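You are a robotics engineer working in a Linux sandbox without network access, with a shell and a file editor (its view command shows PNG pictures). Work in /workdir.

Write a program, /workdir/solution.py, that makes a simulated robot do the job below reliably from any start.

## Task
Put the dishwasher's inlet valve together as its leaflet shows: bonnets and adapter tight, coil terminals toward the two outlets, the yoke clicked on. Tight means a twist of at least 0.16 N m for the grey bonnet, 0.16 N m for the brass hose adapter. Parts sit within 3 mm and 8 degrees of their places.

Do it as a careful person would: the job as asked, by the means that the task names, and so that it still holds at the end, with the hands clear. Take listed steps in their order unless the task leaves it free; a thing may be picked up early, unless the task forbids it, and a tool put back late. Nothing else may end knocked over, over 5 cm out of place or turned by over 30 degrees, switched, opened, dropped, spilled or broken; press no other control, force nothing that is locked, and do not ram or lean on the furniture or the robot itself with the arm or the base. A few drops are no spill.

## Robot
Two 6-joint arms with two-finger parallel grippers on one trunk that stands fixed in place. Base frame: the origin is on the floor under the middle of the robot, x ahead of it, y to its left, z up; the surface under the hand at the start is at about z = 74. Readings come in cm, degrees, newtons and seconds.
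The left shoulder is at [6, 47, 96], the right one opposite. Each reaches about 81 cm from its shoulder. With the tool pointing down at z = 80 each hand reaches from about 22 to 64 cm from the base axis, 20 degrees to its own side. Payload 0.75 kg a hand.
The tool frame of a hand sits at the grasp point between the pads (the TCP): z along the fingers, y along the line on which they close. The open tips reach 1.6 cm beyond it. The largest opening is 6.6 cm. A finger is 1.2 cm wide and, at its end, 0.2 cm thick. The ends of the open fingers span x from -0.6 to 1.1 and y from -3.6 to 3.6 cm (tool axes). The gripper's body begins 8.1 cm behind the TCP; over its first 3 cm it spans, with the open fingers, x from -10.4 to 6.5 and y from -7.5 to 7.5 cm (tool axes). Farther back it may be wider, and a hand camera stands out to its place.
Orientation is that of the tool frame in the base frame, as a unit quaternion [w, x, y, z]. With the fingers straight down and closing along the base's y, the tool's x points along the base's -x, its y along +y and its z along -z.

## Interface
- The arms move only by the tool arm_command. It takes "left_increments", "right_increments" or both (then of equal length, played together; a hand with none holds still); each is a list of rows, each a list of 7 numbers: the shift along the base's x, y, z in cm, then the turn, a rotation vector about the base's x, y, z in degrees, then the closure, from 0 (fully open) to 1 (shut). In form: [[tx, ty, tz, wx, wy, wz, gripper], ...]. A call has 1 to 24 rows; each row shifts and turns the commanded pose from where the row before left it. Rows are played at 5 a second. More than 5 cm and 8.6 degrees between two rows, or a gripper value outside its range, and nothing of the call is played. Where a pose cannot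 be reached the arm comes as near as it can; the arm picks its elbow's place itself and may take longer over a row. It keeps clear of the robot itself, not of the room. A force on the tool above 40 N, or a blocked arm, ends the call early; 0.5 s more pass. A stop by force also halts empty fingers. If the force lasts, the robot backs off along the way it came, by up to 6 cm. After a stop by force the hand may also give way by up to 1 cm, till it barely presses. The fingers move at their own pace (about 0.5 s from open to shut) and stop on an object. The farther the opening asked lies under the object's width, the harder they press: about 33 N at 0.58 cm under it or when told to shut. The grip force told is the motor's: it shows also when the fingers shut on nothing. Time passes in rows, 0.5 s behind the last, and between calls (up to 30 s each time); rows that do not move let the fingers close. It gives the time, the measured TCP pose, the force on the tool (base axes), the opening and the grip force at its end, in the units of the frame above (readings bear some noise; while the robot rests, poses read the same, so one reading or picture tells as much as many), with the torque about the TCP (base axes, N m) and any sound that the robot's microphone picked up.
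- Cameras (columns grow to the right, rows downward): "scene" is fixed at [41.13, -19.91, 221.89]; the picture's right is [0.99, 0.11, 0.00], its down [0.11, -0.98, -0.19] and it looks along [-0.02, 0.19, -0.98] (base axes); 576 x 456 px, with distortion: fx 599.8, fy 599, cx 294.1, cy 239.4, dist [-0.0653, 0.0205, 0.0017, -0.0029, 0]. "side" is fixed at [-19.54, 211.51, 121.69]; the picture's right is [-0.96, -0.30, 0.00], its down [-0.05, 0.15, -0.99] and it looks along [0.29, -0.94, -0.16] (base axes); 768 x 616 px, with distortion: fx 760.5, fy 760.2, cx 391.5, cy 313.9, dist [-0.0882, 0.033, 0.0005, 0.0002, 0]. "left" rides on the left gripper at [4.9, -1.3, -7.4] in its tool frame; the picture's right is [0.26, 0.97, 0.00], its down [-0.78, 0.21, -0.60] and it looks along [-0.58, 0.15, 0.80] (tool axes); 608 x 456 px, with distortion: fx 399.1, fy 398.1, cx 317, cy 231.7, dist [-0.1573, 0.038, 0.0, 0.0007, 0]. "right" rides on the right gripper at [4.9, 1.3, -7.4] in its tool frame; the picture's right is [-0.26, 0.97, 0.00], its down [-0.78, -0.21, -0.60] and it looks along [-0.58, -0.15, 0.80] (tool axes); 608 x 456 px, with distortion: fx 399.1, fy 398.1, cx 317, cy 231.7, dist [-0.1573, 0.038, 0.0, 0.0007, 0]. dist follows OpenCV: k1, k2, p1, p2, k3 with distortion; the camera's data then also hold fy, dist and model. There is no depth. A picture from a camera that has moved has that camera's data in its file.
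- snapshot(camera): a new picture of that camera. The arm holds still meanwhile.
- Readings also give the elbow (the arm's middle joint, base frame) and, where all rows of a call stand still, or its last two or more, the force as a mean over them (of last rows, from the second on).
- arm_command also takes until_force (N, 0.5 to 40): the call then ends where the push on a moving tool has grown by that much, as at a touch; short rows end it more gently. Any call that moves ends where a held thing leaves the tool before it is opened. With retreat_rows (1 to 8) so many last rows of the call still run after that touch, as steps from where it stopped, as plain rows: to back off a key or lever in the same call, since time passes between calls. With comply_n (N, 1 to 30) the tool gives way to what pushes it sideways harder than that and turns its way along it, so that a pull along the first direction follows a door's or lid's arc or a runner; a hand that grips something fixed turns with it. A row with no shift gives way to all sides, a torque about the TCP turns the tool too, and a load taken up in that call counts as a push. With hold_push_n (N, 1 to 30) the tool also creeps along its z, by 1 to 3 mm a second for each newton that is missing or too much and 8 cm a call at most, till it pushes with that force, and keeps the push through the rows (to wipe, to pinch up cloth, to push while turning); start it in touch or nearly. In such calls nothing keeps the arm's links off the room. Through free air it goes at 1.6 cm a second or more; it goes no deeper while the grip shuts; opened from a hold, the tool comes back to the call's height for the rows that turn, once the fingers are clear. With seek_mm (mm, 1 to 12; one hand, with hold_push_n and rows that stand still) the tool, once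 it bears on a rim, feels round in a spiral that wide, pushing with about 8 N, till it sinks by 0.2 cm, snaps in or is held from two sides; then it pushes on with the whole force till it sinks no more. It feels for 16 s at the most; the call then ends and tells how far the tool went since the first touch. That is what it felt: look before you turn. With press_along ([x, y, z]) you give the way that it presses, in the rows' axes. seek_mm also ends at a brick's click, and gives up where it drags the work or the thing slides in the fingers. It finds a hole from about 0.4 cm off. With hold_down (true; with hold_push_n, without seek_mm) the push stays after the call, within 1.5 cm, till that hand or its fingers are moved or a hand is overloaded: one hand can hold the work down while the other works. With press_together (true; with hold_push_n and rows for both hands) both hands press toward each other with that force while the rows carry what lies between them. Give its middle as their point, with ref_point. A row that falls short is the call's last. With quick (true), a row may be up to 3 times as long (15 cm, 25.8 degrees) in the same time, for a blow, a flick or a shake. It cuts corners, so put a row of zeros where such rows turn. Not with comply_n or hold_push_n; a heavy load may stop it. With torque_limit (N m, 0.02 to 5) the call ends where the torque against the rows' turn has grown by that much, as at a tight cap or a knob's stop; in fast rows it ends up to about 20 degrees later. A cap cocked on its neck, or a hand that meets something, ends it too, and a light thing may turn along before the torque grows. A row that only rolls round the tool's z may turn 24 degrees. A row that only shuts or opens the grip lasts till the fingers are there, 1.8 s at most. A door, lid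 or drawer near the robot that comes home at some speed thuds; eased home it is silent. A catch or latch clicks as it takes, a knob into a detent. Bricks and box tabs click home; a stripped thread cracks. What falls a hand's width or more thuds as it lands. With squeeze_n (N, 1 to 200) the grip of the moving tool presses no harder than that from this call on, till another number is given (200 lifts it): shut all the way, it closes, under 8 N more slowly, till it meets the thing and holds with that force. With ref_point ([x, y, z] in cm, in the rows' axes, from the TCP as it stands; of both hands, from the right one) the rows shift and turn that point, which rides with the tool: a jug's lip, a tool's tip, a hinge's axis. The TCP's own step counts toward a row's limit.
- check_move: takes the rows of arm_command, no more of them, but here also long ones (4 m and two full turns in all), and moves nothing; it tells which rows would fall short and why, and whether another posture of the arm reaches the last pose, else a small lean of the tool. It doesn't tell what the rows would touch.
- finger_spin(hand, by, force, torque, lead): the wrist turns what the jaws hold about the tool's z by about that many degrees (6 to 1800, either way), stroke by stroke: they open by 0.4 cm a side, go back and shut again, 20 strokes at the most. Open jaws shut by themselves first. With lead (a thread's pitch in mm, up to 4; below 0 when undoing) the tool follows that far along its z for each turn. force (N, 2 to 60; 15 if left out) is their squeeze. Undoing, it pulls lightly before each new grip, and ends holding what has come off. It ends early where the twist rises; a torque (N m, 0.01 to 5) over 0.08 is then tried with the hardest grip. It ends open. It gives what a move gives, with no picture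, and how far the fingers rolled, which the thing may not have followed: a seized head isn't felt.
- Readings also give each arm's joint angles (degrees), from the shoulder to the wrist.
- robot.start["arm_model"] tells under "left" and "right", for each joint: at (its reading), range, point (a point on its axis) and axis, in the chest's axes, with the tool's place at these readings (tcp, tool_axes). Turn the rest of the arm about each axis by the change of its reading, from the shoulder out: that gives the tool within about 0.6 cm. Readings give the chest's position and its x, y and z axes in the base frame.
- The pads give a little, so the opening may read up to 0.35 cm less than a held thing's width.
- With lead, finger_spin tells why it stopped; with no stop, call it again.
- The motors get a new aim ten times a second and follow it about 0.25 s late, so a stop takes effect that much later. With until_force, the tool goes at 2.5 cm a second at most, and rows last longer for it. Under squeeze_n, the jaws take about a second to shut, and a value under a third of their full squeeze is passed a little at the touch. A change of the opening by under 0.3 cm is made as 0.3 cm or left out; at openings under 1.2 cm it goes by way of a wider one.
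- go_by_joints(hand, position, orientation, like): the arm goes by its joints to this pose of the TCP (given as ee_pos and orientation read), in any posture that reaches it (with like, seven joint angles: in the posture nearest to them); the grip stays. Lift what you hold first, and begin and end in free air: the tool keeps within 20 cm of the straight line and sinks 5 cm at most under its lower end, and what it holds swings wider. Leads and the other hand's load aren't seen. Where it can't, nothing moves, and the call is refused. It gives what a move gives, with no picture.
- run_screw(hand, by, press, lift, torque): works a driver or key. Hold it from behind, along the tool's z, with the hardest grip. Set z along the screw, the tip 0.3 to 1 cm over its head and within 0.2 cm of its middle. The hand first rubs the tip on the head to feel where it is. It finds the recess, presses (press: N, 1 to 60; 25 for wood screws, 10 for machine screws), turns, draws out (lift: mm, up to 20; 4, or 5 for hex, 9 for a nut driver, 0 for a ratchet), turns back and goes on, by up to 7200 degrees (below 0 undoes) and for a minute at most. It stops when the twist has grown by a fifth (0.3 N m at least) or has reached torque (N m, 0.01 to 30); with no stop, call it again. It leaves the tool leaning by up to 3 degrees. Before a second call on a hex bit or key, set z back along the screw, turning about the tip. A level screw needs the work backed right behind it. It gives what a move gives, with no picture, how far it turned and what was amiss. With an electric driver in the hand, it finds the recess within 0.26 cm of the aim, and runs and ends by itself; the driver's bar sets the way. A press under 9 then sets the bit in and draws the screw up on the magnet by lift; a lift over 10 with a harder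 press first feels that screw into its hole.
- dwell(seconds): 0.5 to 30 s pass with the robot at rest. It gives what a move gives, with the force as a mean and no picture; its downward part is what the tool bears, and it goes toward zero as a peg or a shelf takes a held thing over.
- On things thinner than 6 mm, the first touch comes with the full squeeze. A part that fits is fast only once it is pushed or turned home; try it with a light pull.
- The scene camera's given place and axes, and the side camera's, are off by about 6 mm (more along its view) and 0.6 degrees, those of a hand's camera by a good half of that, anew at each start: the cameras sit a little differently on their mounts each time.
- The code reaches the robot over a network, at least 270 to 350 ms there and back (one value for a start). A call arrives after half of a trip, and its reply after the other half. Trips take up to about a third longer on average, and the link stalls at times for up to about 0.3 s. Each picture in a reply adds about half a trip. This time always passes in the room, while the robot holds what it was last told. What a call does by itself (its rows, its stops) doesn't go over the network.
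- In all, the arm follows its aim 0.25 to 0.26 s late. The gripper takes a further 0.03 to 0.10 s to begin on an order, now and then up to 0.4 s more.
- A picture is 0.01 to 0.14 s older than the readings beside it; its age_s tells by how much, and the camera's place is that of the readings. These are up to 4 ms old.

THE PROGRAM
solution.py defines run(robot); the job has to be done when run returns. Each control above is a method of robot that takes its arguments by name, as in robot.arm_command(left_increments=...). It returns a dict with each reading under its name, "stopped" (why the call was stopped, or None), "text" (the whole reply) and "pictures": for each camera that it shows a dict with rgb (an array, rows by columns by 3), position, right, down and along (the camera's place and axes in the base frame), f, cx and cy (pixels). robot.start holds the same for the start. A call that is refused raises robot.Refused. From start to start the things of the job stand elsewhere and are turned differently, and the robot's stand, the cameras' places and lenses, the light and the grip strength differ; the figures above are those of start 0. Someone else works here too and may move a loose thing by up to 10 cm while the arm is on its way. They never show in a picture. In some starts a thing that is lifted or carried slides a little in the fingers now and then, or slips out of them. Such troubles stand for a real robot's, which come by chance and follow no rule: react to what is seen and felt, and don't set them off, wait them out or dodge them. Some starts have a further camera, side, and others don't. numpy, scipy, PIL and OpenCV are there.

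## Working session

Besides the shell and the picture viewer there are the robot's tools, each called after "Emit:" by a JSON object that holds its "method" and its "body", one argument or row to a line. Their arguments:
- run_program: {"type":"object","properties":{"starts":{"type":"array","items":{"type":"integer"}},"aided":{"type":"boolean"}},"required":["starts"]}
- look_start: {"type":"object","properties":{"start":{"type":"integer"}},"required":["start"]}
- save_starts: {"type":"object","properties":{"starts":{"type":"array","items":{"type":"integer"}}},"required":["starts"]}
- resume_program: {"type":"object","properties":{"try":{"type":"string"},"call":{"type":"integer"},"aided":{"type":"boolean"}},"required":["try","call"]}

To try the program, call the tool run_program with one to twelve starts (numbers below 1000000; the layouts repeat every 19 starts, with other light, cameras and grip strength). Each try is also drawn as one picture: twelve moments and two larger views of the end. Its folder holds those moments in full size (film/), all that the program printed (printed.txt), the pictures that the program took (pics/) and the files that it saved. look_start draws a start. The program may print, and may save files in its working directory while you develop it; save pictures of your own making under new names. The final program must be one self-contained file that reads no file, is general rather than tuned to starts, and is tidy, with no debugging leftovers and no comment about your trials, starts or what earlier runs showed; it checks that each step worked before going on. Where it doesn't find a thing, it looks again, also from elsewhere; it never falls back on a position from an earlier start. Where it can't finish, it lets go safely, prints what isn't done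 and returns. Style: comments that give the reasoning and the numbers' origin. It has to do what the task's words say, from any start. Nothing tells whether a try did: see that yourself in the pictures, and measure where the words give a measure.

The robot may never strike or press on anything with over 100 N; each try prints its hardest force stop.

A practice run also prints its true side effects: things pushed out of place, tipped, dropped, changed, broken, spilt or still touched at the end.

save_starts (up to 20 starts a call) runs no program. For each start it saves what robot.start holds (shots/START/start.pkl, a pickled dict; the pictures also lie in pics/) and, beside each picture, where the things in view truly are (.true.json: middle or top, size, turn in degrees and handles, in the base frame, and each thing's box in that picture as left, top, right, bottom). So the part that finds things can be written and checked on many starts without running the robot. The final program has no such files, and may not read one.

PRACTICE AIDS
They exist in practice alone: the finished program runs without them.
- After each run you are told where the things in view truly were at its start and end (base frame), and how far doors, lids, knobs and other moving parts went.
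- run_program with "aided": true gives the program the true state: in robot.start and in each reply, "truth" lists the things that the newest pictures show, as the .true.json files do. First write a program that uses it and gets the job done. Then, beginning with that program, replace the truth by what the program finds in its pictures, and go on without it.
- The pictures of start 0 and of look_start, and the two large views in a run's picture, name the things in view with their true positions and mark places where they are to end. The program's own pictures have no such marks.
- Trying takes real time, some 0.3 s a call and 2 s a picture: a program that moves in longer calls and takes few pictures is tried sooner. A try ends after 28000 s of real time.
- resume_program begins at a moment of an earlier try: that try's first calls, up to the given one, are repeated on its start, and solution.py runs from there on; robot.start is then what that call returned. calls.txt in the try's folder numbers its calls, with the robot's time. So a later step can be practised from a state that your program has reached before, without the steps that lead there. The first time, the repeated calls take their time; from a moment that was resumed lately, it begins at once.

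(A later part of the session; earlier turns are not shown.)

```bash
cd /workdir; cat src/j_job.py src/k_run.py
```

```text
# ----------------------------------------------------------------------------
# Handling parts
# ----------------------------------------------------------------------------
PITCH = 0.2   # of both threads
TWIST = 0.22  # N m: the 0.16 that is asked for, and twice the scatter of the torque reading


def likeliest_centre(struck):
    """Where a seat is likeliest to be, from where it is seen, once a part has struck its rim at some places.

    The pictures are good to about 0.6 mm, and a part finds its way in from about 0.8 mm off.
    """
    spots = np.mgrid[-10:11, -10:11].reshape(2, -1).T * 0.02
    odds = np.exp(-np.sum(spots ** 2, 1) / (2 * 0.06 ** 2))
    for place in struck:
        odds *= 1 - np.exp(-(np.linalg.norm(spots - place, axis=1) / 0.08) ** 4)
    return spots[odds.argmax()]


class Hands:
    """The single motions of the job."""

    def __init__(self, bench, planner):
        self.bench, self.body, self.planner = bench, bench.body, planner

    def descend(self, arm, goal, gate, tolerance, *focus, spare=0.0):
        """Takes aim `gate` cm over the pose that `goal` gives, checks by eye, and comes down to it in one stroke.

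        If it feels nothing there, it goes on by `spare` cm. Returns how far over the pose it ends.
        """
        for attempt in range(6):
            if apply(goal(), HAND_POINTS)[:, 2].min() < TABLE:
                raise Trouble(f"the {arm.name} hand would come down on the table")
            arm.aim(shift(z=gate) @ goal(), tolerance * (1 + attempt / 5))
            self.bench.look(arm, *focus)
            miss = arm.miss(shift(z=gate) @ goal())
            if norm(miss[:2]) < tolerance * (1.5 + attempt / 4) and abs(miss[2]) < 0.3:
                break
        arm.stroke(gate - miss[2])
        # The elbow's friction may hold the hand some millimetres short; a touch reads 5 N or more.
        if (short := spare - arm.miss(goal())[2]) > 0.2 and arm.force[2] < 4.5:
            arm.bear_down(min(short, 1.0))
        return -arm.miss(goal())[2]

    def gate(self, tool, width, held=None):
        """The least height over a pose at which a hand that is still a little off touches nothing."""
        points = hand_points(round(float(width), 1))
        if held is not None:
            points = np.r_[points, apply(held.local, held.kind.points[::3])]
        points = apply(tool, points)
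        clear = (height for height in np.arange(0.8, 5, 0.4) if self.bench.gap(points + height * Z, [held]) > 0.7)
        return next(clear, 5)

    def grip(self, arm, part, grasp, width, squeeze):
        """Closes the fingers on a part, with the tool at `grasp` in the part's frame."""
        focus = [self.body, part] if part.parent is self.body else [part]

        def goal():
            return shift(z=0.1) @ part.pose @ grasp  # the arm settles by 1 mm as the fingers shut

        self.bench.park(busy=arm)
        gate = self.gate(goal(), width)
        self.bench.travel(arm, shift(z=gate + STROKE) @ goal())
        arm.open(width + GAP)
        self.bench.look(arm, *focus)
        if self.descend(arm, goal, gate, 0.1, *focus) > 0.4:
            raise Trouble(f"the fingers didn't get down to the {part.kind.name}")
        if norm((arm.pose - goal())[:3, 3]) > 0.2:
            arm.aim(goal(), 0.1)
        arm.shut(squeeze)
        if not -0.45 < arm.width - width < 0.25:
            part.lost = True
            raise Trouble(f"the fingers didn't close squarely on the {part.kind.name}")

    def take(self, arm, part, grasp, width):
        self.grip(arm, part, grasp, width, part.kind.squeeze)
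        if part.kind.round:
            # A round part's own turn is arbitrary: from here on its y runs across the fingers, as in the grasps.
            spin = turn((heading(grasp[:3, 1] if abs(grasp[2, 1]) < 0.5 else grasp[:3, 0]) - 90) * Z)
            part.local, grasp = part.local @ spin, inv(spin) @ grasp
        arm.sounds = ""
        part.attach(arm.tool)
        part.loosen((0.06, 0.3, 0.05, 2, 1, 2))
        arm.held = part
        self.centre_in_hand(arm, part, apply(grasp, PAD))

    def centre_in_hand(self, arm, part, point):
        """The pads have centred the part between them and squared it up."""
        closing = part.local[1, :3]
        axis = np.round(closing) if abs(closing).max() > 0.9 else closing
        squared = pose(rotation=swing(part.local[:3, :3] @ axis, Y))
        pivot = apply(part.local, point)
        centred = pose(pivot * (1, 0, 1)) @ squared @ pose(-pivot) @ part.local
        information = np.zeros((6, 6))
        information[:3, :3] = np.outer(axis, axis) / 0.02 ** 2
        information[3:, 3:] = (np.eye(3) - np.outer(axis, axis)) / 0.7 ** 2
        self.bench.belief.update(part, arm.tool, centred, information)

    def let_go(self, arm):
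        """Opens the fingers a little and draws them up. What they held stays where it is."""
        width = min(arm.width + GAP, WIDEST)
        for _ in range(5):
            arm.open(width)
            if arm.width > width - GAP / 2:
                break
            # Fingertips that went down into a bore jam as they open, and would lift the valve by its wall.
            arm.shut(DIAPHRAGM.squeeze)
            arm.lift(0.25)
            self.body.loosen(self.body.rest_sigma(0.5, self.body.local))
        if arm.held:
            arm.held.attach(None)
        arm.held = None
        arm.lift(4.0)

    def set_down(self, arm):
        """Puts the held part on the table, in the handiest place and stance that its grasp allows."""
        part, width = arm.held, arm.width + 0.1
        hold = (arm, part, inv(part.local), width, *self.planner.spots(part))
        _, stance, rest = self.planner.place_option(*hold)
        if stance is None:
            part.lost = True  # there is no telling how it will come to rest
            _, stance, rest = self.planner.place_option(*hold, as_held=True)
        if stance is None:
            raise NoWay(f"there is no room for the {part.kind.name}")

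        def goal():
            return shift(z=-0.05) @ stance @ inv(part.local)

        gate = self.gate(goal(), width, part)
        self.bench.travel(arm, shift(z=gate + STROKE) @ goal())
        self.bench.look(arm, part)
        try:
            self.descend(arm, goal, gate, 0.2, part)
        except Touch:
            part.lost = True  # it hangs lower than it seemed, and is on the table already
        moved = (part.pose - stance)[:2, 3]
        self.let_go(arm)
        self.planner.reserved = self.planner.reserved[:0]
        if not part.lost:
            part.put(shift(*moved) @ rest, 0.4 + 0.04 * angle_between(stance[:3, 2], rest[:3, 2]))
            self.bench.face(arm, part.middle)
            self.bench.look(arm, part)

    def put_down_here(self, arm):
        """Lowers the held part till it touches what is under it, and lets it go."""
        height = apply(arm.held.pose, arm.held.kind.points)[:, 2].min() - TABLE
        arm.play([np.r_[0, 0, -0.4, 0, 0, 0]] * (int(height / 0.4) + 1), until_force=10)
        self.let_go(arm)

    def slide_body(self, arm, handle, grasp, width, place):
        self.grip(arm, handle, grasp, width, 200)
        hold = inv(self.body.pose) @ arm.pose
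        # A hair's lift keeps the arm's sag from pressing the body onto the table.
        arm.slide(shift(z=0.2) @ place @ hold, 0.5)
        place = arm.pose @ inv(hold)
        self.body.put(shift(*place[:2, 3], TABLE) @ turn(heading(place[:3, 0]) * Z), 1.0)
        self.let_go(arm)
        self.bench.face(arm, self.body.middle, 22)
        self.bench.look(arm, self.body)

    def insert(self, arm, seat, spin):
        """Brings the held part into its seat, down to where it can be let go or screwed."""
        part, body, screws, struck = arm.held, self.body, seat.kind.screws, []

        def tool_at(height):
            return body.pose @ shift(*(seat.at + likeliest_centre(struck)), height) @ spin @ inv(part.local)

        self.bench.travel(arm, tool_at(seat.gates[0] + STROKE))
        self.bench.look(arm, body, part)
        for gate, end in zip(seat.gates, seat.gates[1:]):
            if self.descend(arm, lambda: tool_at(end), gate - end, 0.1, body, part) > 1:
                part.loosen(part.slack())
                raise Trouble(f"the {part.kind.name} didn't pass over what is in its seat")
        # The seats leave half a millimetre of room, which is also the arm's scatter, so a stroke may end on the rim.
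        # It goes only so far past the mouth that it would press there with about 10 N.
        # Pressed and turned there, a part would get cocked: it has to be down on its thread first.
        end = seat.free - 0.2 if screws else max(seat.free, seat.mouth - 0.9)
        while len(struck) < 4:
            self.descend(arm, lambda: tool_at(end), seat.gates[-1] - end, 0.04, body, part, spare=0 if screws else 0.4)
            self.bench.look(arm, part)
            place = inv(body.pose) @ part.pose
            if seat.entered(place):
                if end > seat.free + 0.1:
                    arm.sink(np.minimum(np.arange(0.4, end - seat.free + 1.2, 0.4), end - seat.free))
                return
            struck.append(place[:2, 3] - seat.at)
            # A part that strikes a rim may shove the body, or shift between the fingers.
            body.loosen(body.rest_sigma(0.05, body.local))
            part.loosen(part.slack())
            arm.lift(STROKE + seat.gates[-1] - place[2, 3])
            self.bench.look(arm, body, part)
        raise Trouble(f"the {part.kind.name} didn't enter its seat")

    def roll(self, arm, seat, idle, pull):
        """Turns the gripped part as far as the hand can roll, or till it is tight. Returns the twist reached.

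        Pressing down lets friction on the mat hold the body against the twist, up to about 0.3 N m; beyond that
        the body turns along, which spares the thread. `idle` gathers the torques read while the thread runs
        free, which are mostly the wrist's own friction.
        """
        twists = []
        while (room := JOINT_HIGH[5] - 10 - arm.joints[5]) > 8 and len(twists) < 5:
            axis, start = joint_frames(arm.shoulder, arm.joints)[-1][:3, 2], arm.joints[5]
            # The last turn before the seat goes in short calls, so that the body isn't swung far.
            free_run = 0 if twists else (seat.free - seat.home) / PITCH * 360 - 70 - seat.turned
            count = int(np.clip(min(room, free_run) / 4, 2, 21))
            rows = [np.r_[pull / 3, 0, 0, 0]] * 3 + [np.r_[0, 0, 0, 4 * axis]] * count
            stopped = arm.play(rows, hold_push_n=seat.kind.screws[2], torque_limit=0.12 if count > 2 else 0.5)
            reading, pull = float(arm.torque @ -axis), 0 * pull
            twist = reading - np.median(idle or [0.12])
            seat.turned += arm.joints[5] - start
            if twist > TWIST and twists:
                return twist
            if stopped or twist > 0.08:
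                twists.append(twist)
            else:
                twists.clear()
                idle.append(reading)
        return np.mean(twists[-3:]) if len(twists) > 3 else 0.0

    def screw_grasp(self, arm, part):
        """The grasp on the roll axis, with the hand rolled as far back as it goes."""
        height, width, _ = part.kind.screws
        upright = pose(apply(part.pose, (0, 0, height))) @ DOWN @ shift(0, 0, 0.6 - TIP)
        back = JOINT_LOW[5] + 10 - arm.tool.joints_for(upright)[5]
        return inv(part.pose) @ upright @ turn(back * Z), width

    def screw(self, seat):
        arm, part, idle = self.planner.worker, seat.part, []
        # The press bends the arm outward by about 4 mm at each stroke, and the body would creep away with it.
        station = part.middle - 0.4 * toward(heading(part.middle - arm.shoulder))
        for _ in range(9):  # five or six strokes should do
            if arm.closure < 1:
                self.grip(arm, part, *self.screw_grasp(arm, part), 200)
            else:
                arm.shut(200)
            turned, pull = seat.turned, (station - part.middle) * (1, 1, 0)
            twist = self.roll(arm, seat, idle, unit(pull) * min(norm(pull), 1.0))
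            sunk = min(PITCH * (seat.turned - turned) / 360, part.local[2, 3] - seat.home)
            part.local = shift(z=-sunk) @ part.local
            part.loosen((0, 0, 0.05, 0, 0, 0))
            self.body.loosen(np.multiply((0.25, 0.25, 0, 0, 0, 1.5), 3 if twist else 1), part.middle)
            self.let_go(arm)
            self.bench.look(arm, self.body, part)
            if twist > 0.2 and part.local[2, 3] < seat.home + 0.25:
                return
        seat.part = None  # it runs beside its thread, so it is taken off and fitted anew
        raise Trouble(f"the {part.kind.name} doesn't get tight")

    def click(self, seat):
        """Presses the yoke down, harder and harder, till its catches click."""
        arm = self.planner.worker
        if arm.closure < 1:
            _, arm, *hold = self.planner.direct([seat.part], seat)
            self.grip(arm, *hold, 200)

        def clicked():
            return "snap" in arm.sounds or "click" in arm.sounds

        for press in (12, 21, 30):
            if not clicked():
                arm.play([np.zeros(6)] * 12, hold_push_n=press, press_along=[0, 0, -1])
        if not clicked():
            arm.play([np.r_[0, 0, -0.15, 0, 0, 0]] * 20, until_force=38)
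        self.let_go(arm)
        self.body.loosen((0.25, 0.25, 0, 0, 0, 1.5))
        self.bench.look(arm, self.body, seat.part)
        if not clicked():
            raise Trouble("the yoke didn't click")


# ----------------------------------------------------------------------------
# The job: one action at a time, each chosen by how things stand
# ----------------------------------------------------------------------------
# The job is given up after so many setbacks in one step, or after so many seconds (it takes about 3000).
PATIENCE, TIME_LIMIT = 12, 7500


class Job:
    def __init__(self, bench):
        self.bench, self.body = bench, bench.body
        self.finder, self.planner = Finder(bench), Planner(bench)
        self.hands = Hands(bench, self.planner)
        self.steps = leaflet_steps()
        self.fewest_undone = len(self.steps)
        self.missing = set()  # lost things that were searched for in vain
        self.attempts = 0     # to insert the held part from its present grasp

    @property
    def undone(self):
        return [seat for seat in self.steps if not seat.done]

    def advance(self, seat):
        bench = self.bench
        loose = [thing for thing in bench.things if not any(other.part is thing for other in self.steps)]
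        spares = [thing for thing in loose if thing.kind is seat.kind]
        strays = [thing for thing in loose if thing.parent is self.body and not thing.lost]
        lost = [thing for thing in bench.things if thing.lost and thing not in self.missing]
        if self.body.lost:
            self.relocate(self.body, seat)
        elif bench.carrier:
            self.deliver(bench.carrier, seat)
        elif lost:
            self.relocate(lost[0], seat)
        elif strays:
            self.fetch(strays, self.planner.next_grasp(strays, seat))
        elif not self.planner.body_is_handy:
            self.move_body()
        elif seat.part:
            self.finish(seat)
        elif all(part.lost for part in spares):
            self.missing -= set(spares)
            self.planner.setbacks += PATIENCE / 4  # three searches of the whole table are enough
            raise Trouble(f"the {seat.kind.name} is nowhere to be seen")
        else:
            spares = [part for part in spares if not part.lost]
            self.fetch(spares, self.planner.next_grasp(spares, seat))

    def fetch(self, parts, choice):
        """Takes up what the planner has chosen for the sake of some parts."""
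        cost, *hold = choice
        if cost == np.inf:
            parts[0].lost = True  # it may lie otherwise than it seemed
            raise NoWay(f"no hand can take the {parts[0].kind.name}")
        self.attempts = 0
        self.hands.take(*hold)
        hold[0].lift(2.0)

    def deliver(self, arm, seat):
        """Puts the held part into its seat, or else down."""
        part, spin = arm.held, None
        part.lost = self.bench.check(Shot(arm), part) is False
        if part.kind is seat.kind and not (seat.part or part.lost) and self.attempts < 2 and self.planner.body_is_handy:
            spin = self.planner.fit_option(arm, seat, part, inv(part.local), arm.width + 0.1)[1]
        if spin is None:
            self.planner.setbacks += 0.3
            return self.hands.set_down(arm)
        self.attempts += 1
        self.hands.insert(arm, seat, spin)
        plumb = angle_between(arm.pose[:3, 2], -Z) < 4 and norm((arm.pose - part.pose)[:2, 3]) < 0.45
        if plumb and arm is self.planner.worker and (seat.kind.screws or seat.kind is YOKE):
            arm.held = None
            seat.take_in(part, self.body)
            return self.finish(seat)
        self.hands.let_go(arm)
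        seat.take_in(part, self.body)
        self.bench.look(arm, self.body, part)

    def finish(self, seat):
        """Makes a part fast in its seat, or makes sure that it sits there well; if it doesn't, it is fitted anew."""
        part = seat.part
        if seat.kind.screws:
            self.hands.screw(seat)
        elif seat.kind is YOKE:
            self.hands.click(seat)
        elif not (part.seen and seat.holds(part.local)):
            if not self.inspect(part):
                part.lost = True
                raise Trouble(f"the {seat.kind.name} isn't in its seat")
            if not seat.holds(part.local):
                seat.part = None
                raise Trouble(f"the {seat.kind.name} doesn't sit well")
        seat.done = True
        if len(self.undone) < self.fewest_undone:
            self.fewest_undone, self.planner.setbacks = len(self.undone), 0

    def inspect(self, part):
        """Looks at a part in the valve from two new sides. False if it is missed and never seen."""
        found = []
        for _ in range(2):
            shot = self.finder.shoot(part.middle, 18)
            self.bench.check(shot, self.body)
            found.append(self.bench.check(shot, part))
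        return True in found or False not in found

    def relocate(self, thing, next_seat):
        """Looks for a lost thing, first in its seat if it has been fitted."""
        own = next((seat for seat in self.steps if seat.part is thing), None)
        seat, by_valve = own or next_seat, self.bench.by_valve(thing)
        if own and self.inspect(thing):
            thing.lost = False
            return
        if self.finder.search(thing, seat):
            if own:
                seat.part, seat.done = None, False
            if thing.parent is self.body and thing.kind is seat.kind and not seat.part and seat.holds(thing.local):
                seat.take_in(thing, self.body)
        elif own:
            thing.lost, thing.seen = False, True  # it is nowhere else, so it was the light that hid it
            return
        elif thing is self.body:
            raise Trouble("the valve body is nowhere to be seen")
        else:
            self.missing.add(thing)
        if by_valve:
            self.doubt_loose_seats()

    def doubt_loose_seats(self):
        """A part that falls on the valve may knock others out of their seats, so these have to be seen again."""
        for number, seat in enumerate(self.steps):
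            capped = any(cap.part and cap.kind.screws and cap.at == seat.at for cap in self.steps[number:])
            if seat.done and not capped:
                seat.done = seat.part.seen = False

    def move_body(self):
        """Slides the body to where a hand can screw on it, or first takes a part out of its way."""
        handle = next((seat.part for seat in self.steps if seat.kind is ADAPTER and seat.part), self.body)
        arm, grasp, width, path, in_the_way = self.planner.body_move(handle)
        if in_the_way:
            self.planner.reserved = path
            self.fetch(in_the_way, self.planner.relay(in_the_way, self.planner.setbacks >= 1))
        else:
            self.hands.slide_body(arm, handle, grasp, width, path[-1])
            self.planner.setbacks += 0.3

    def recover(self):
        """Gets the hands clear of whatever they were at; a held part stays in the fingers."""
        for arm in self.bench.arms.values():
            if not arm.held and arm.closure == 1:
                arm.open(arm.width + GAP)
            if self.bench.clearance(arm.pose, arm.width, arm.held) < 2.5:
                arm.lift(4.0)

    def leave(self):
        """Empties the hands, if need be on the spot, and takes them away."""
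        for put_down in (self.hands.set_down, self.hands.set_down, self.hands.put_down_here):
            if arm := self.bench.carrier:
                attempt(arm.robot, lambda: put_down(arm))
        self.bench.park()


def attempt(robot, action):
    """Runs an action. True if it went as planned; otherwise what went wrong is printed."""
    try:
        action()
    except (Trouble, robot.Refused) as trouble:
        print(f"Setback: {trouble}.")
        return False
    return True


def surveyed_bench(robot):
    """The bench with its things found, or None. A survey that doesn't hold together is begun afresh."""
    for _ in range(3):
        bench = Bench(robot)
        if attempt(robot, Finder(bench).survey):
            return bench
        attempt(robot, bench.park)
    return None


def run(robot):
    bench = surveyed_bench(robot)
    if bench is None:
        print("Not done: nothing is assembled, as the valve body and its leaflet weren't made out.")
        return
    job = Job(bench)
    while job.undone and job.planner.setbacks < PATIENCE and bench.clock < TIME_LIMIT:
        if not attempt(robot, lambda: job.advance(job.undone[0])):
            job.planner.setbacks += 1
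            attempt(robot, job.recover)
    attempt(robot, job.leave)
    if job.undone:
        print("Not done:", ", ".join(seat.kind.name for seat in job.undone))
    else:
        print("The valve is put together.")
```

```bash
cd /workdir; cat src/h_find.py
```

```text
# ----------------------------------------------------------------------------
# Finding things
# ----------------------------------------------------------------------------
CELL = 0.25
PLAN = np.moveaxis(np.mgrid[17:80:CELL, -38:48:CELL, TABLE:TABLE + 1], 0, -1)[:, :, 0]  # what the hands can reach


def covered(picture, solids):
    """Which pixels some solids cover; they are given as (shape, place in the camera's frame)."""
    mask = np.zeros(picture.rgb.shape[:2], np.uint8)
    for shape, place in solids:
        for hull in shape.hulls:
            local = apply(place, hull)
            local = local[local[:, 2] > 0.7 * np.linalg.norm(local[:, :2], axis=1)]
            if len(local):
                cv2.fillConvexPoly(mask, cv2.convexHull(picture.project(local).astype(np.int32)), 1)
    return mask


def grown(mask, pixels):
    return cv2.dilate(mask, np.ones((2 * pixels + 1,) * 2)) > 0


def leaflet_place(shots):
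    """The middle of the leaflet's foot line, which is a long step from the grey table to white card; or None."""
    steps, counts = np.zeros((2, *PLAN.shape[:2]), np.float32)
    for shot in shots:
        seen = shot.sees(PLAN)
        level = np.log(shot.picture.sample(cv2.blur(shot.picture.rgb, (3, 3)).min(2), shot.pixels(PLAN)) + 5.0)
        both = seen[4:] & seen[:-4]
        steps[2:-2] += both * np.clip((level[4:] - level[:-4]) / 0.3, -1, 1)
        counts[2:-2] += both
    # The edge of the robot's own dark platform makes such a step too, but the leaflet stands behind the parts.
    steps *= (PLAN[..., 0] > LEAFLET_NEAREST) / np.maximum(counts, 1)
    best, place = 0.5, None
    for yaw in np.arange(-30, 30.1, 1.0):
        along = np.arange(-LEAFLET_WIDTH / 2, LEAFLET_WIDTH / 2, CELL)[:, None] * toward(yaw + 90)[:2] / CELL
        line = np.zeros((len(along) + 1,) * 2, np.float32)
        line[tuple(np.round(along + len(along) // 2).astype(int).T)] = 1 / len(along)
        scores = cv2.filter2D(steps, -1, line, borderType=cv2.BORDER_CONSTANT)
        if scores.max() > best:
            # The white face begins about 6 mm behind the card's lower edge.
            best, place = scores.max(), pose(PLAN.reshape(-1, 3)[scores.argmax()], rot(yaw * Z)) @ shift(-0.6)
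    return place


class Search:
    """The search for one lost thing in one picture."""

    def __init__(self, bench, shot, thing):
        self.shot, self.picture, self.kind = shot, shot.picture, thing.kind
        self.others = shot.in_front(bench.solids() + bench.leaflets)
        self.riders = [(other.shape, other.local) for other in bench.things if other.parent is thing]
        self.free = ~grown(covered(self.picture, self.others), 5)
        self.painted = self.picture.painted(self.kind.colour) & self.free
        self.grey = self.picture.painted(GREY)
        self.last_seen = thing.middle if thing.known else np.full(3, np.inf)
        self.edges = self.picture.any_edge * self.free
        self.askew = np.sqrt(bench.belief.spread(shot, None).diagonal()[3:].max())  # how far the camera may be off

    def in_front(self, place):
        return self.others + [(shape, place @ local) for shape, local in self.riders]

    def spots(self):
        """Where there are edges in the thing's colour with plain table around them, as (how clearly, point)."""
        points = PLAN + 1.5 * Z
        pixels = self.shot.pixels(points)
        seen = self.shot.faces(points) & self.picture.inside(pixels)
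        own, others = (self.picture.sample(self.edges * mask, pixels) * seen / np.float32(255)
                       for mask in (self.painted, ~self.painted))
        scale = min(self.kind.radius, 0.8 * self.kind.size) / CELL
        blobs = cv2.GaussianBlur(own, (0, 0), 0.55 * scale) - cv2.GaussianBlur(own + others / 2, (0, 0), 1.5 * scale)
        peaks = seen & (blobs > 0.06) & (blobs == cv2.dilate(blobs, np.ones((2 * int(scale) + 1,) * 2)))
        return list(zip(blobs[peaks], points[peaks]))

    def guesses(self, spot):
        """Places near a spot where the outline fits well: the best of each rest, and the best in other turns."""
        shot, kind, back = self.shot, self.kind, inv(self.shot.camera)
        per_cm, pixel = self.picture.focal[0] / norm(apply(back, spot)), shot.pixels(spot)
        stride = int(kind.radius * per_cm / 35) + 1
        reach = int((1.0 + 0.3 * kind.radius) * per_cm / stride)
        found = {}
        for number, (rest, _) in enumerate(kind.rests):
            height = apply(rest, kind.middle)[2]
            for yaw in np.arange(0, 360 / len(kind.spins) if abs(rest[2, 2]) > 0.99 else 360, 7.5):
                stance = shift(z=-height) @ turn(yaw * Z) @ rest
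                place = back @ pose(shot.on_level(pixel, TABLE + height)) @ stance
                _, _, pixels, normals, weights = self.picture.outline(kind.shape, place, self.in_front(place))
                if len(pixels) < 12:
                    continue
                scores = self.picture.best_shifts(pixels, normals, weights, reach, stride)
                moved = (np.array(np.unravel_index(scores.argmax(), scores.shape))[::-1] - reach) * stride
                if scores.max() > found.get((number, yaw // 90), (0,))[0]:
                    found[number, yaw // 90] = (scores.max(), number,
                                                pose(shot.on_level(pixel + moved, TABLE + height)) @ stance)
        ranked = sorted(found.values(), key=lambda guess: -guess[0])
        return [place for rank, (score, number, place) in enumerate(ranked) if score > ranked[0][0] - 0.15
                and sum(other[1] == number for other in ranked[:rank]) < 1 + 2 * (number == 0 or rank < 3)]

    def fit(self, place):
        axes = adjoint(inv(place) @ pose(apply(place, self.kind.middle)))
        sigma = np.array([0.15, 0.15, 0, 0, 0, 4]) + self.askew * np.array([0.05, 0.05, 0.3, 1, 1, 0])
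        place = inv(self.shot.camera) @ place
        return match(self.picture, self.kind.shape, place, axes @ np.diag(sigma ** 2) @ axes.T, self.in_front(place))

    def rate(self, place):
        """How well a place is borne out (0 to 1), and by how many points of the outline.

        The outline has to lie on edges, hold the thing's colour and have plain grey mat around it.
        """
        seen = self.fit(place)
        mask = covered(self.picture, [(self.kind.shape, seen.place)])
        around = self.free & grown(mask, 12) & ~grown(mask, 4)
        colour = np.sum(self.painted & (mask > 0)) / (mask.sum() + 1)
        clutter, foreign = (each[around].sum() / (around.sum() + 1) for each in (self.edges / 255, ~self.grey))
        doubt = max(clutter - 0.3, 0) + 0.5 * np.clip(foreign - 0.2, 0, 0.5)
        if foreign > 0.7 and norm((place[:3, 3] - self.last_seen)[:2]) < 15:
            doubt = -0.1  # it may have fallen off the mat, onto grained wood that weakens its edges
        return seen.support * min(colour / 0.5, 1) - doubt, seen.points


def likeliest(guesses, searches):
    """The guess that some pictures bear out best: (mean rating, place)."""
    best = (-np.inf, 0, None)
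    for place in guesses:
        ratings, points = np.transpose([search.rate(place) for search in searches])
        # Each point on an edge speaks for a guess and each one off against it; a slight edge to the upright one.
        evidence = np.sum((ratings - 0.4) * points) + (place[2, 2] > 0.9) * 0.04 * points.sum()
        if evidence > best[0]:
            best = (evidence, np.average(ratings, weights=points + 1), place)
    return best[1:]


# Directions spread evenly over a ball, along a spiral that advances by the golden angle.
BALL = np.array([np.sqrt(1 - z * z) * toward(137.508 * k) + z * Z for k, z in enumerate(np.linspace(-1, 1, 200))])


@functools.lru_cache(maxsize=None)
def sketches(kind):
    """For each direction of BALL, 48 points of the outline seen from there: (place from the middle, tangent)."""
    rows = []
    for eye in kind.middle + 20 * BALL:
        points, tangents, weights = kind.shape.edges(eye)
        sums = np.cumsum(weights * ~kind.shape.hides(eye, points))
        chosen = np.searchsorted(sums, np.linspace(0.01, 0.99, 48) * sums[-1])
        rows.append(np.c_[points - kind.middle, tangents][chosen])
    return np.array(rows)


class ValveSearch:
    """The search in one picture for a part that has fallen on the valve, where it may lie anyhow."""

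    def __init__(self, bench, shot, thing):
        self.shot, self.picture, self.kind = shot, shot.picture, thing.kind
        self.others = shot.in_front(bench.solids(thing))
        self.free = ~grown(covered(self.picture, self.others[:1]), 5)
        self.painted = self.picture.painted(self.kind.colour) & self.free
        known = np.zeros_like(self.picture.edge_maps())
        for shape, place in self.others[1:]:
            _, _, pixels, normals, _ = self.picture.outline(shape, place, self.others)
            u, v = pixels.astype(int).T
            known[(direction_bins(normals) + [[-1], [0], [1]]) % 8, v, u] = 1
        strange = [(edges > 180) & self.free & ~grown(mask, 5) for edges, mask in zip(self.picture.edge_maps(), known)]
        self.gaps = [cv2.distanceTransform(np.uint8(~edges), cv2.DIST_L2, 3) for edges in strange]

    def colour_around(self, points):
        pixels = self.picture.indices(apply(inv(self.shot.camera), points))
        return cv2.blur(np.float32(self.painted), (25, 25))[pixels]

    @functools.lru_cache(maxsize=3)
    def nearness(self, blur):
        """For each direction, how much nearer each pixel is to an edge that no known thing explains than others are."""
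        maps = [np.exp(-gaps / np.float32(blur)) for gaps in self.gaps]
        return np.array([each - 0.7 * cv2.blur(each, (45, 45)) for each in maps])

    def merits(self, turns, middles, blur):
        """A quick rating of many poses, by strange edges within about `blur` pixels of the outline and by colour."""
        back = inv(self.shot.camera)
        turns, middles = back[:3, :3] @ turns, apply(back, middles)[:, None]
        sketch = sketches(self.kind)[np.argmin((middles @ turns)[:, 0] @ BALL.T, 1)]
        points, tangents = (sketch[..., k:k + 3] @ turns.swapaxes(1, 2) for k in (0, 3))
        bins = direction_bins(np.cross(middles + points, tangents))
        return (self.nearness(blur)[(bins, *self.picture.indices(middles + points))].mean(1)
                + 0.3 * self.painted[self.picture.indices(middles + 0.7 * points[:, ::3])].mean(1))

    def fit(self, place, cov):
        return match(self.picture, self.kind.shape, inv(self.shot.camera) @ place, cov, self.others)

    def rate(self, place):
        """How well a place is borne out (0 to 1), and by how many points of the outline."""
        seen = self.fit(place, np.diag(np.square([0.02, 0.02, 0.02, 0.5, 0.5, 0.5])))
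        colour = self.picture.share(self.painted, self.kind, seen.place, self.others)
        return seen.support * min(colour / 0.4, 1), seen.points


def lodged_guesses(bench, kind, searches):
    """Poses on the valve that some pictures suggest. Many random ones climb uphill, and ever fewer are kept."""
    random = np.random.default_rng(0)
    middles = apply(bench.body.pose, random.uniform((-9, -7, 0.5), (9, 10, 11), (30000, 3)))
    gaps = np.min([shape.distance(apply(inv(place), middles)) for shape, place in bench.solids()], 0)
    colour = np.mean([search.colour_around(middles) for search in searches], 0)
    odds = (gaps > 0) * (gaps < kind.radius) * (colour ** 3 + 1e-4)
    middles = random.choice(middles, 60000, p=odds / odds.sum()) + random.normal(0, 0.25, (60000, 3))
    turns = Rotation.from_quat(random.normal(size=(60000, 4))).as_matrix()[:, None]
    middles = middles[:, None]
    for count, blur in ((2000, 8), (1000, 8), (500, 5), (250, 5), (120, 3), (60, 3), (60, 2), (60, 2)):
        merits = np.concatenate([sum(search.merits(*batch, blur) for search in searches) for batch in zip(
            np.array_split(turns.reshape(-1, 3, 3), 30), np.array_split(middles.reshape(-1, 3), 30))])
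        merits = merits.reshape(len(turns), -1)
        kept = np.argsort(-merits.max(1))[:count]
        turns, middles = (each[kept, merits[kept].argmax(1), None] for each in (turns, middles))
        steps = random.normal(0, blur, (count, 20, 6)) * (np.arange(20) > 0)[:, None]
        tilts = Rotation.from_rotvec(steps[..., 3:].reshape(-1, 3) * 1.3, degrees=True).as_matrix()
        turns, middles = tilts.reshape(-1, 20, 3, 3) @ turns, middles + 0.035 * steps[..., :3]
    guesses = []
    for turned, middle in zip(turns[:, 0], middles[:, 0]):
        place = pose(middle, turned) @ pose(-kind.middle)
        if all(np.abs(apply(inv(other) @ place @ spin, kind.points[::9]) - kind.points[::9]).max() > 0.8
               for other in guesses for spin in kind.spins):
            guesses.append(place)
    return guesses[:10]


def on_plate(kind, place, rest):
    """The pose nearest to a given one in which a part would have one of its rests on the body's plate."""
    up = max((rest[2, :3] @ spin[:3, :3] for spin in kind.spins), key=lambda up: up @ place[2, :3])
    middle = (*apply(place, kind.middle)[:2], TABLE + PLATE_TOP + apply(rest, kind.middle)[2])
    return pose(middle, swing(place[:3, :3] @ up, Z) @ place[:3, :3]) @ pose(-kind.middle)


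def settled(place, searches, sigma=(0.15, 0.15, 0.15, 5, 5, 5)):
    """A rough place, fitted to one picture after the other; `sigma` is its doubt in the base's axes."""
    axes = adjoint(inv(place) @ pose(apply(place, searches[0].kind.middle)))
    for scale in (1, 0.4):
        cov = axes @ np.diag(np.square(np.multiply(scale, sigma))) @ axes.T
        for search in searches:
            seen = search.fit(place, cov)
            place, cov = search.shot.camera @ seen.place, inv(inv(cov) + seen.information / 10)
    return place


class Finder:
    def __init__(self, bench):
        self.bench = bench
        self.sides = []  # (point, direction) of the views so far

    def shoot(self, point, distance, arm=None):
        """A picture of a point, from another side than the last ones."""
        arm = arm or self.bench.carrier or self.bench.nearest_arm(point)
        self.bench.park(busy=arm)
        earlier = [side for other, side in self.sides[-12:] if norm(other - point) < 6]
        self.sides.append((point, self.bench.face(arm, point, distance, earlier)))
        return Shot(arm)

    def sweep(self, start, distance):
        """Yields pictures till all that the hands can reach has been in view, working outward from a point."""
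        cells = PLAN[20:-30:12, 28:-16:12].reshape(-1, 3) + Z
        while len(cells):
            first = np.linalg.norm(cells - start, axis=1).argmin()
            target = cells[np.linalg.norm(cells - cells[first], axis=1) < 0.4 * distance].mean(0)
            cells = np.delete(cells, first, 0)
            try:
                shot = self.shoot(target, distance)
            except NoWay:
                continue
            near = np.linalg.norm(cells - shot.camera[:3, 3], axis=1) < 1.35 * distance
            cells = cells[~(near & shot.sees(cells, margin=25) & shot.sees(cells + 2 * Z) & shot.sees(cells - Z))]
            yield shot

    def candidates(self, thing, shots, witnesses=()):
        """Yields (guesses, the searches that bear the best of them out, that one) for the spots in some pictures."""
        searches = [Search(self.bench, shot, thing) for shot in [*shots, *witnesses]]
        spots = [(clarity, spot, search) for search in searches[:len(shots)] for clarity, spot in search.spots()]
        for _, spot, search in sorted(spots, key=lambda row: -row[0])[:8 + 2 * len(shots)]:
            guesses = search.guesses(spot)
            rating, place = likeliest(guesses, [search])
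            if rating > 0.42:
                # Pictures agree on a place only once the arms are calibrated.
                points = apply(place, thing.kind.points[::4])
                panel = [search] + [other for other in searches if other is not search and search.askew < 1
                                    and other.shot.faces(points).all()
                                    and other.shot.sees(points, self.bench.solids()).mean() > 0.9][:3]
                rating, place = likeliest(guesses, panel)
                if rating > 0.42:
                    yield guesses, panel, place

    def confirm(self, thing, guesses, panel, place):
        """Looks closely at a candidate, from up to three sides. Returns its place if it is borne out, else None."""
        for look in range(3):
            middle = apply(place, thing.kind.middle)
            panel.append(Search(self.bench, self.shoot(middle, 15 + thing.kind.radius), thing))
            guesses += panel[-1].guesses(middle)
            rating, place = likeliest(guesses, panel)
            closely = panel[-1].rate(place)[0]
            if rating < 0.36 or closely < 0.25:
                return None
            # From one side, a stray edge or two may pass for a fallen part.
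            if rating > 0.47 and closely > 0.38 and place[2, 2] > 0.9:
                return place
        return place if rating > 0.42 else None

    def find(self, thing, shots, witnesses=()):
        """Finds a lost thing in some pictures and makes sure of it. True if that worked."""
        for guesses, panel, place in self.candidates(thing, shots, witnesses):
            with contextlib.suppress(NoWay):
                if (place := self.confirm(thing, guesses, panel, place)) is not None:
                    thing.put(place, 1.0)
                    for search in panel[::-1]:
                        seen = search.fit(place)
                        if seen.support > thing.kind.least_support:
                            self.bench.belief.update(thing, search.shot, seen.place, seen.information)
                    return True
        return False

    def search_table(self, thing, distance):
        """Looks for a lost thing where it was, then farther and farther around. True if it is found."""
        shots = []
        for shot in self.sweep(thing.middle, distance):
            if self.find(thing, [shot], shots[-3:]):
                return True
            shots = [*shots[-3:], shot]
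        return False

    def search_valve(self, part, seat):
        """Looks from three sides for a lost part in, on or beside the valve. True if it is found."""
        bench, body, kind = self.bench, self.bench.body, part.kind
        if part is body or not kind.grips:
            return False
        shots = [self.shoot(apply(body.pose, (0, 1.5, 4)), 23) for _ in range(3)]
        for shot in shots:
            bench.expect(shot, body)
        searches = [ValveSearch(bench, shot, part) for shot in shots]
        rough = lodged_guesses(bench, kind, searches)
        guesses = [settled(on_plate(kind, place, rest), searches, (0.3, 0.3, 0.03, 1, 1, 8))
                   for place in rough[:4] for rest, _ in kind.rests]
        if kind is seat.kind:
            rough += [body.pose @ shift(*seat.at, height) for height in (seat.free, seat.home)]
        guesses += [settled(place, searches) for place in rough]
        # It has to rest on something, and within nothing.
        rating, place = likeliest([place for place in guesses if -0.25 < bench.gap(apply(place, kind.points)) < 0.4
                                   and apply(place, kind.points)[:, 2].min() > TABLE - 0.2], searches)
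        if rating < 0.5:  # the valve's own edges lend up to about 0.4 to a part that isn't there
            return self.find(part, shots)
        part.lodge(body, inv(body.pose) @ place)
        return True

    def search(self, thing, seat):
        """Looks for a lost thing: first where it is likeliest, then everywhere, then all over from closer by."""
        return (self.bench.by_valve(thing) and self.search_valve(thing, seat) or self.search_table(thing, 27)
                or self.search_valve(thing, seat) or self.search_table(thing, 20))

    def calibrate(self, body):
        """Views the body from all sides with each hand, which gives the arms' errors. Returns the pictures."""
        bench, belief, prior, sightings, shots = self.bench, self.bench.belief, self.bench.belief.cov.copy(), [], []
        for arm, distance in itertools.product(bench.arms.values(), (27, 25, 23, 21, 20, 19, 18)):
            shot = self.shoot(body.middle, distance, arm)
            if not any(other.arm is arm for other in shots):
                # The fingers tell how the camera sits on the hand.
                seen = match(shot.picture, finger_shape(shot.width), inv(arm.camera.local),
                             belief.spread(arm.tool, arm.camera))
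                sightings.append((arm.tool, arm.camera, seen.place, seen.information))
                belief.update(*sightings[-1])
            shots.append(shot)
            seen = bench.measure(shot, body, np.zeros(6))
            if seen.support > 0.55:
                sightings.append((body, shot, seen.place, seen.information))
                belief.update(*sightings[-1])
        # The first updates were linearised far from the truth, so all are made again from where they ended.
        for _ in range(3):
            belief.cov = prior.copy()
            for sighting in sightings:
                belief.update(*sighting)
        if len(sightings) < len(shots) or max(belief.surprise(*sighting) for sighting in sightings) > 6:
            raise Trouble("the views of the valve body don't agree")
        return shots

    def survey(self):
        """Finds the body, calibrates the arms on it, and finds the leaflet and the parts."""
        bench, body = self.bench, self.bench.body
        for arm in bench.arms.values():
            arm.go_by_joints(arm.tool.joints_for(parking(arm)))
        shots = list(self.sweep(np.array([30, 40, TABLE]), 30))
        place = next((search.shot.camera @ search.fit(place).place
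                      for _, (search,), place in self.candidates(body, shots) if search.rate(place)[0] > 0.55), None)
        if place is None:
            raise Trouble("the valve body is nowhere to be seen")
        body.put(shift(*place[:2, 3], TABLE) @ turn(heading(place[:3, 0]) * Z), 5.0)
        shots += self.calibrate(body)
        place = leaflet_place(shots)
        if place is None:
            raise Trouble("the leaflet is nowhere to be seen")
        # The next bench's leaflet stands to the right of this one, a little farther back.
        bench.leaflets = [(leaflet_shape(LEAFLET_WIDTH), place),
                          (leaflet_shape(60), pose(place[:3, 3] + (2, -30 - LEAFLET_WIDTH / 2, 0)))]
        for thing in bench.things:
            if thing.lost:
                self.find(thing, shots)
```

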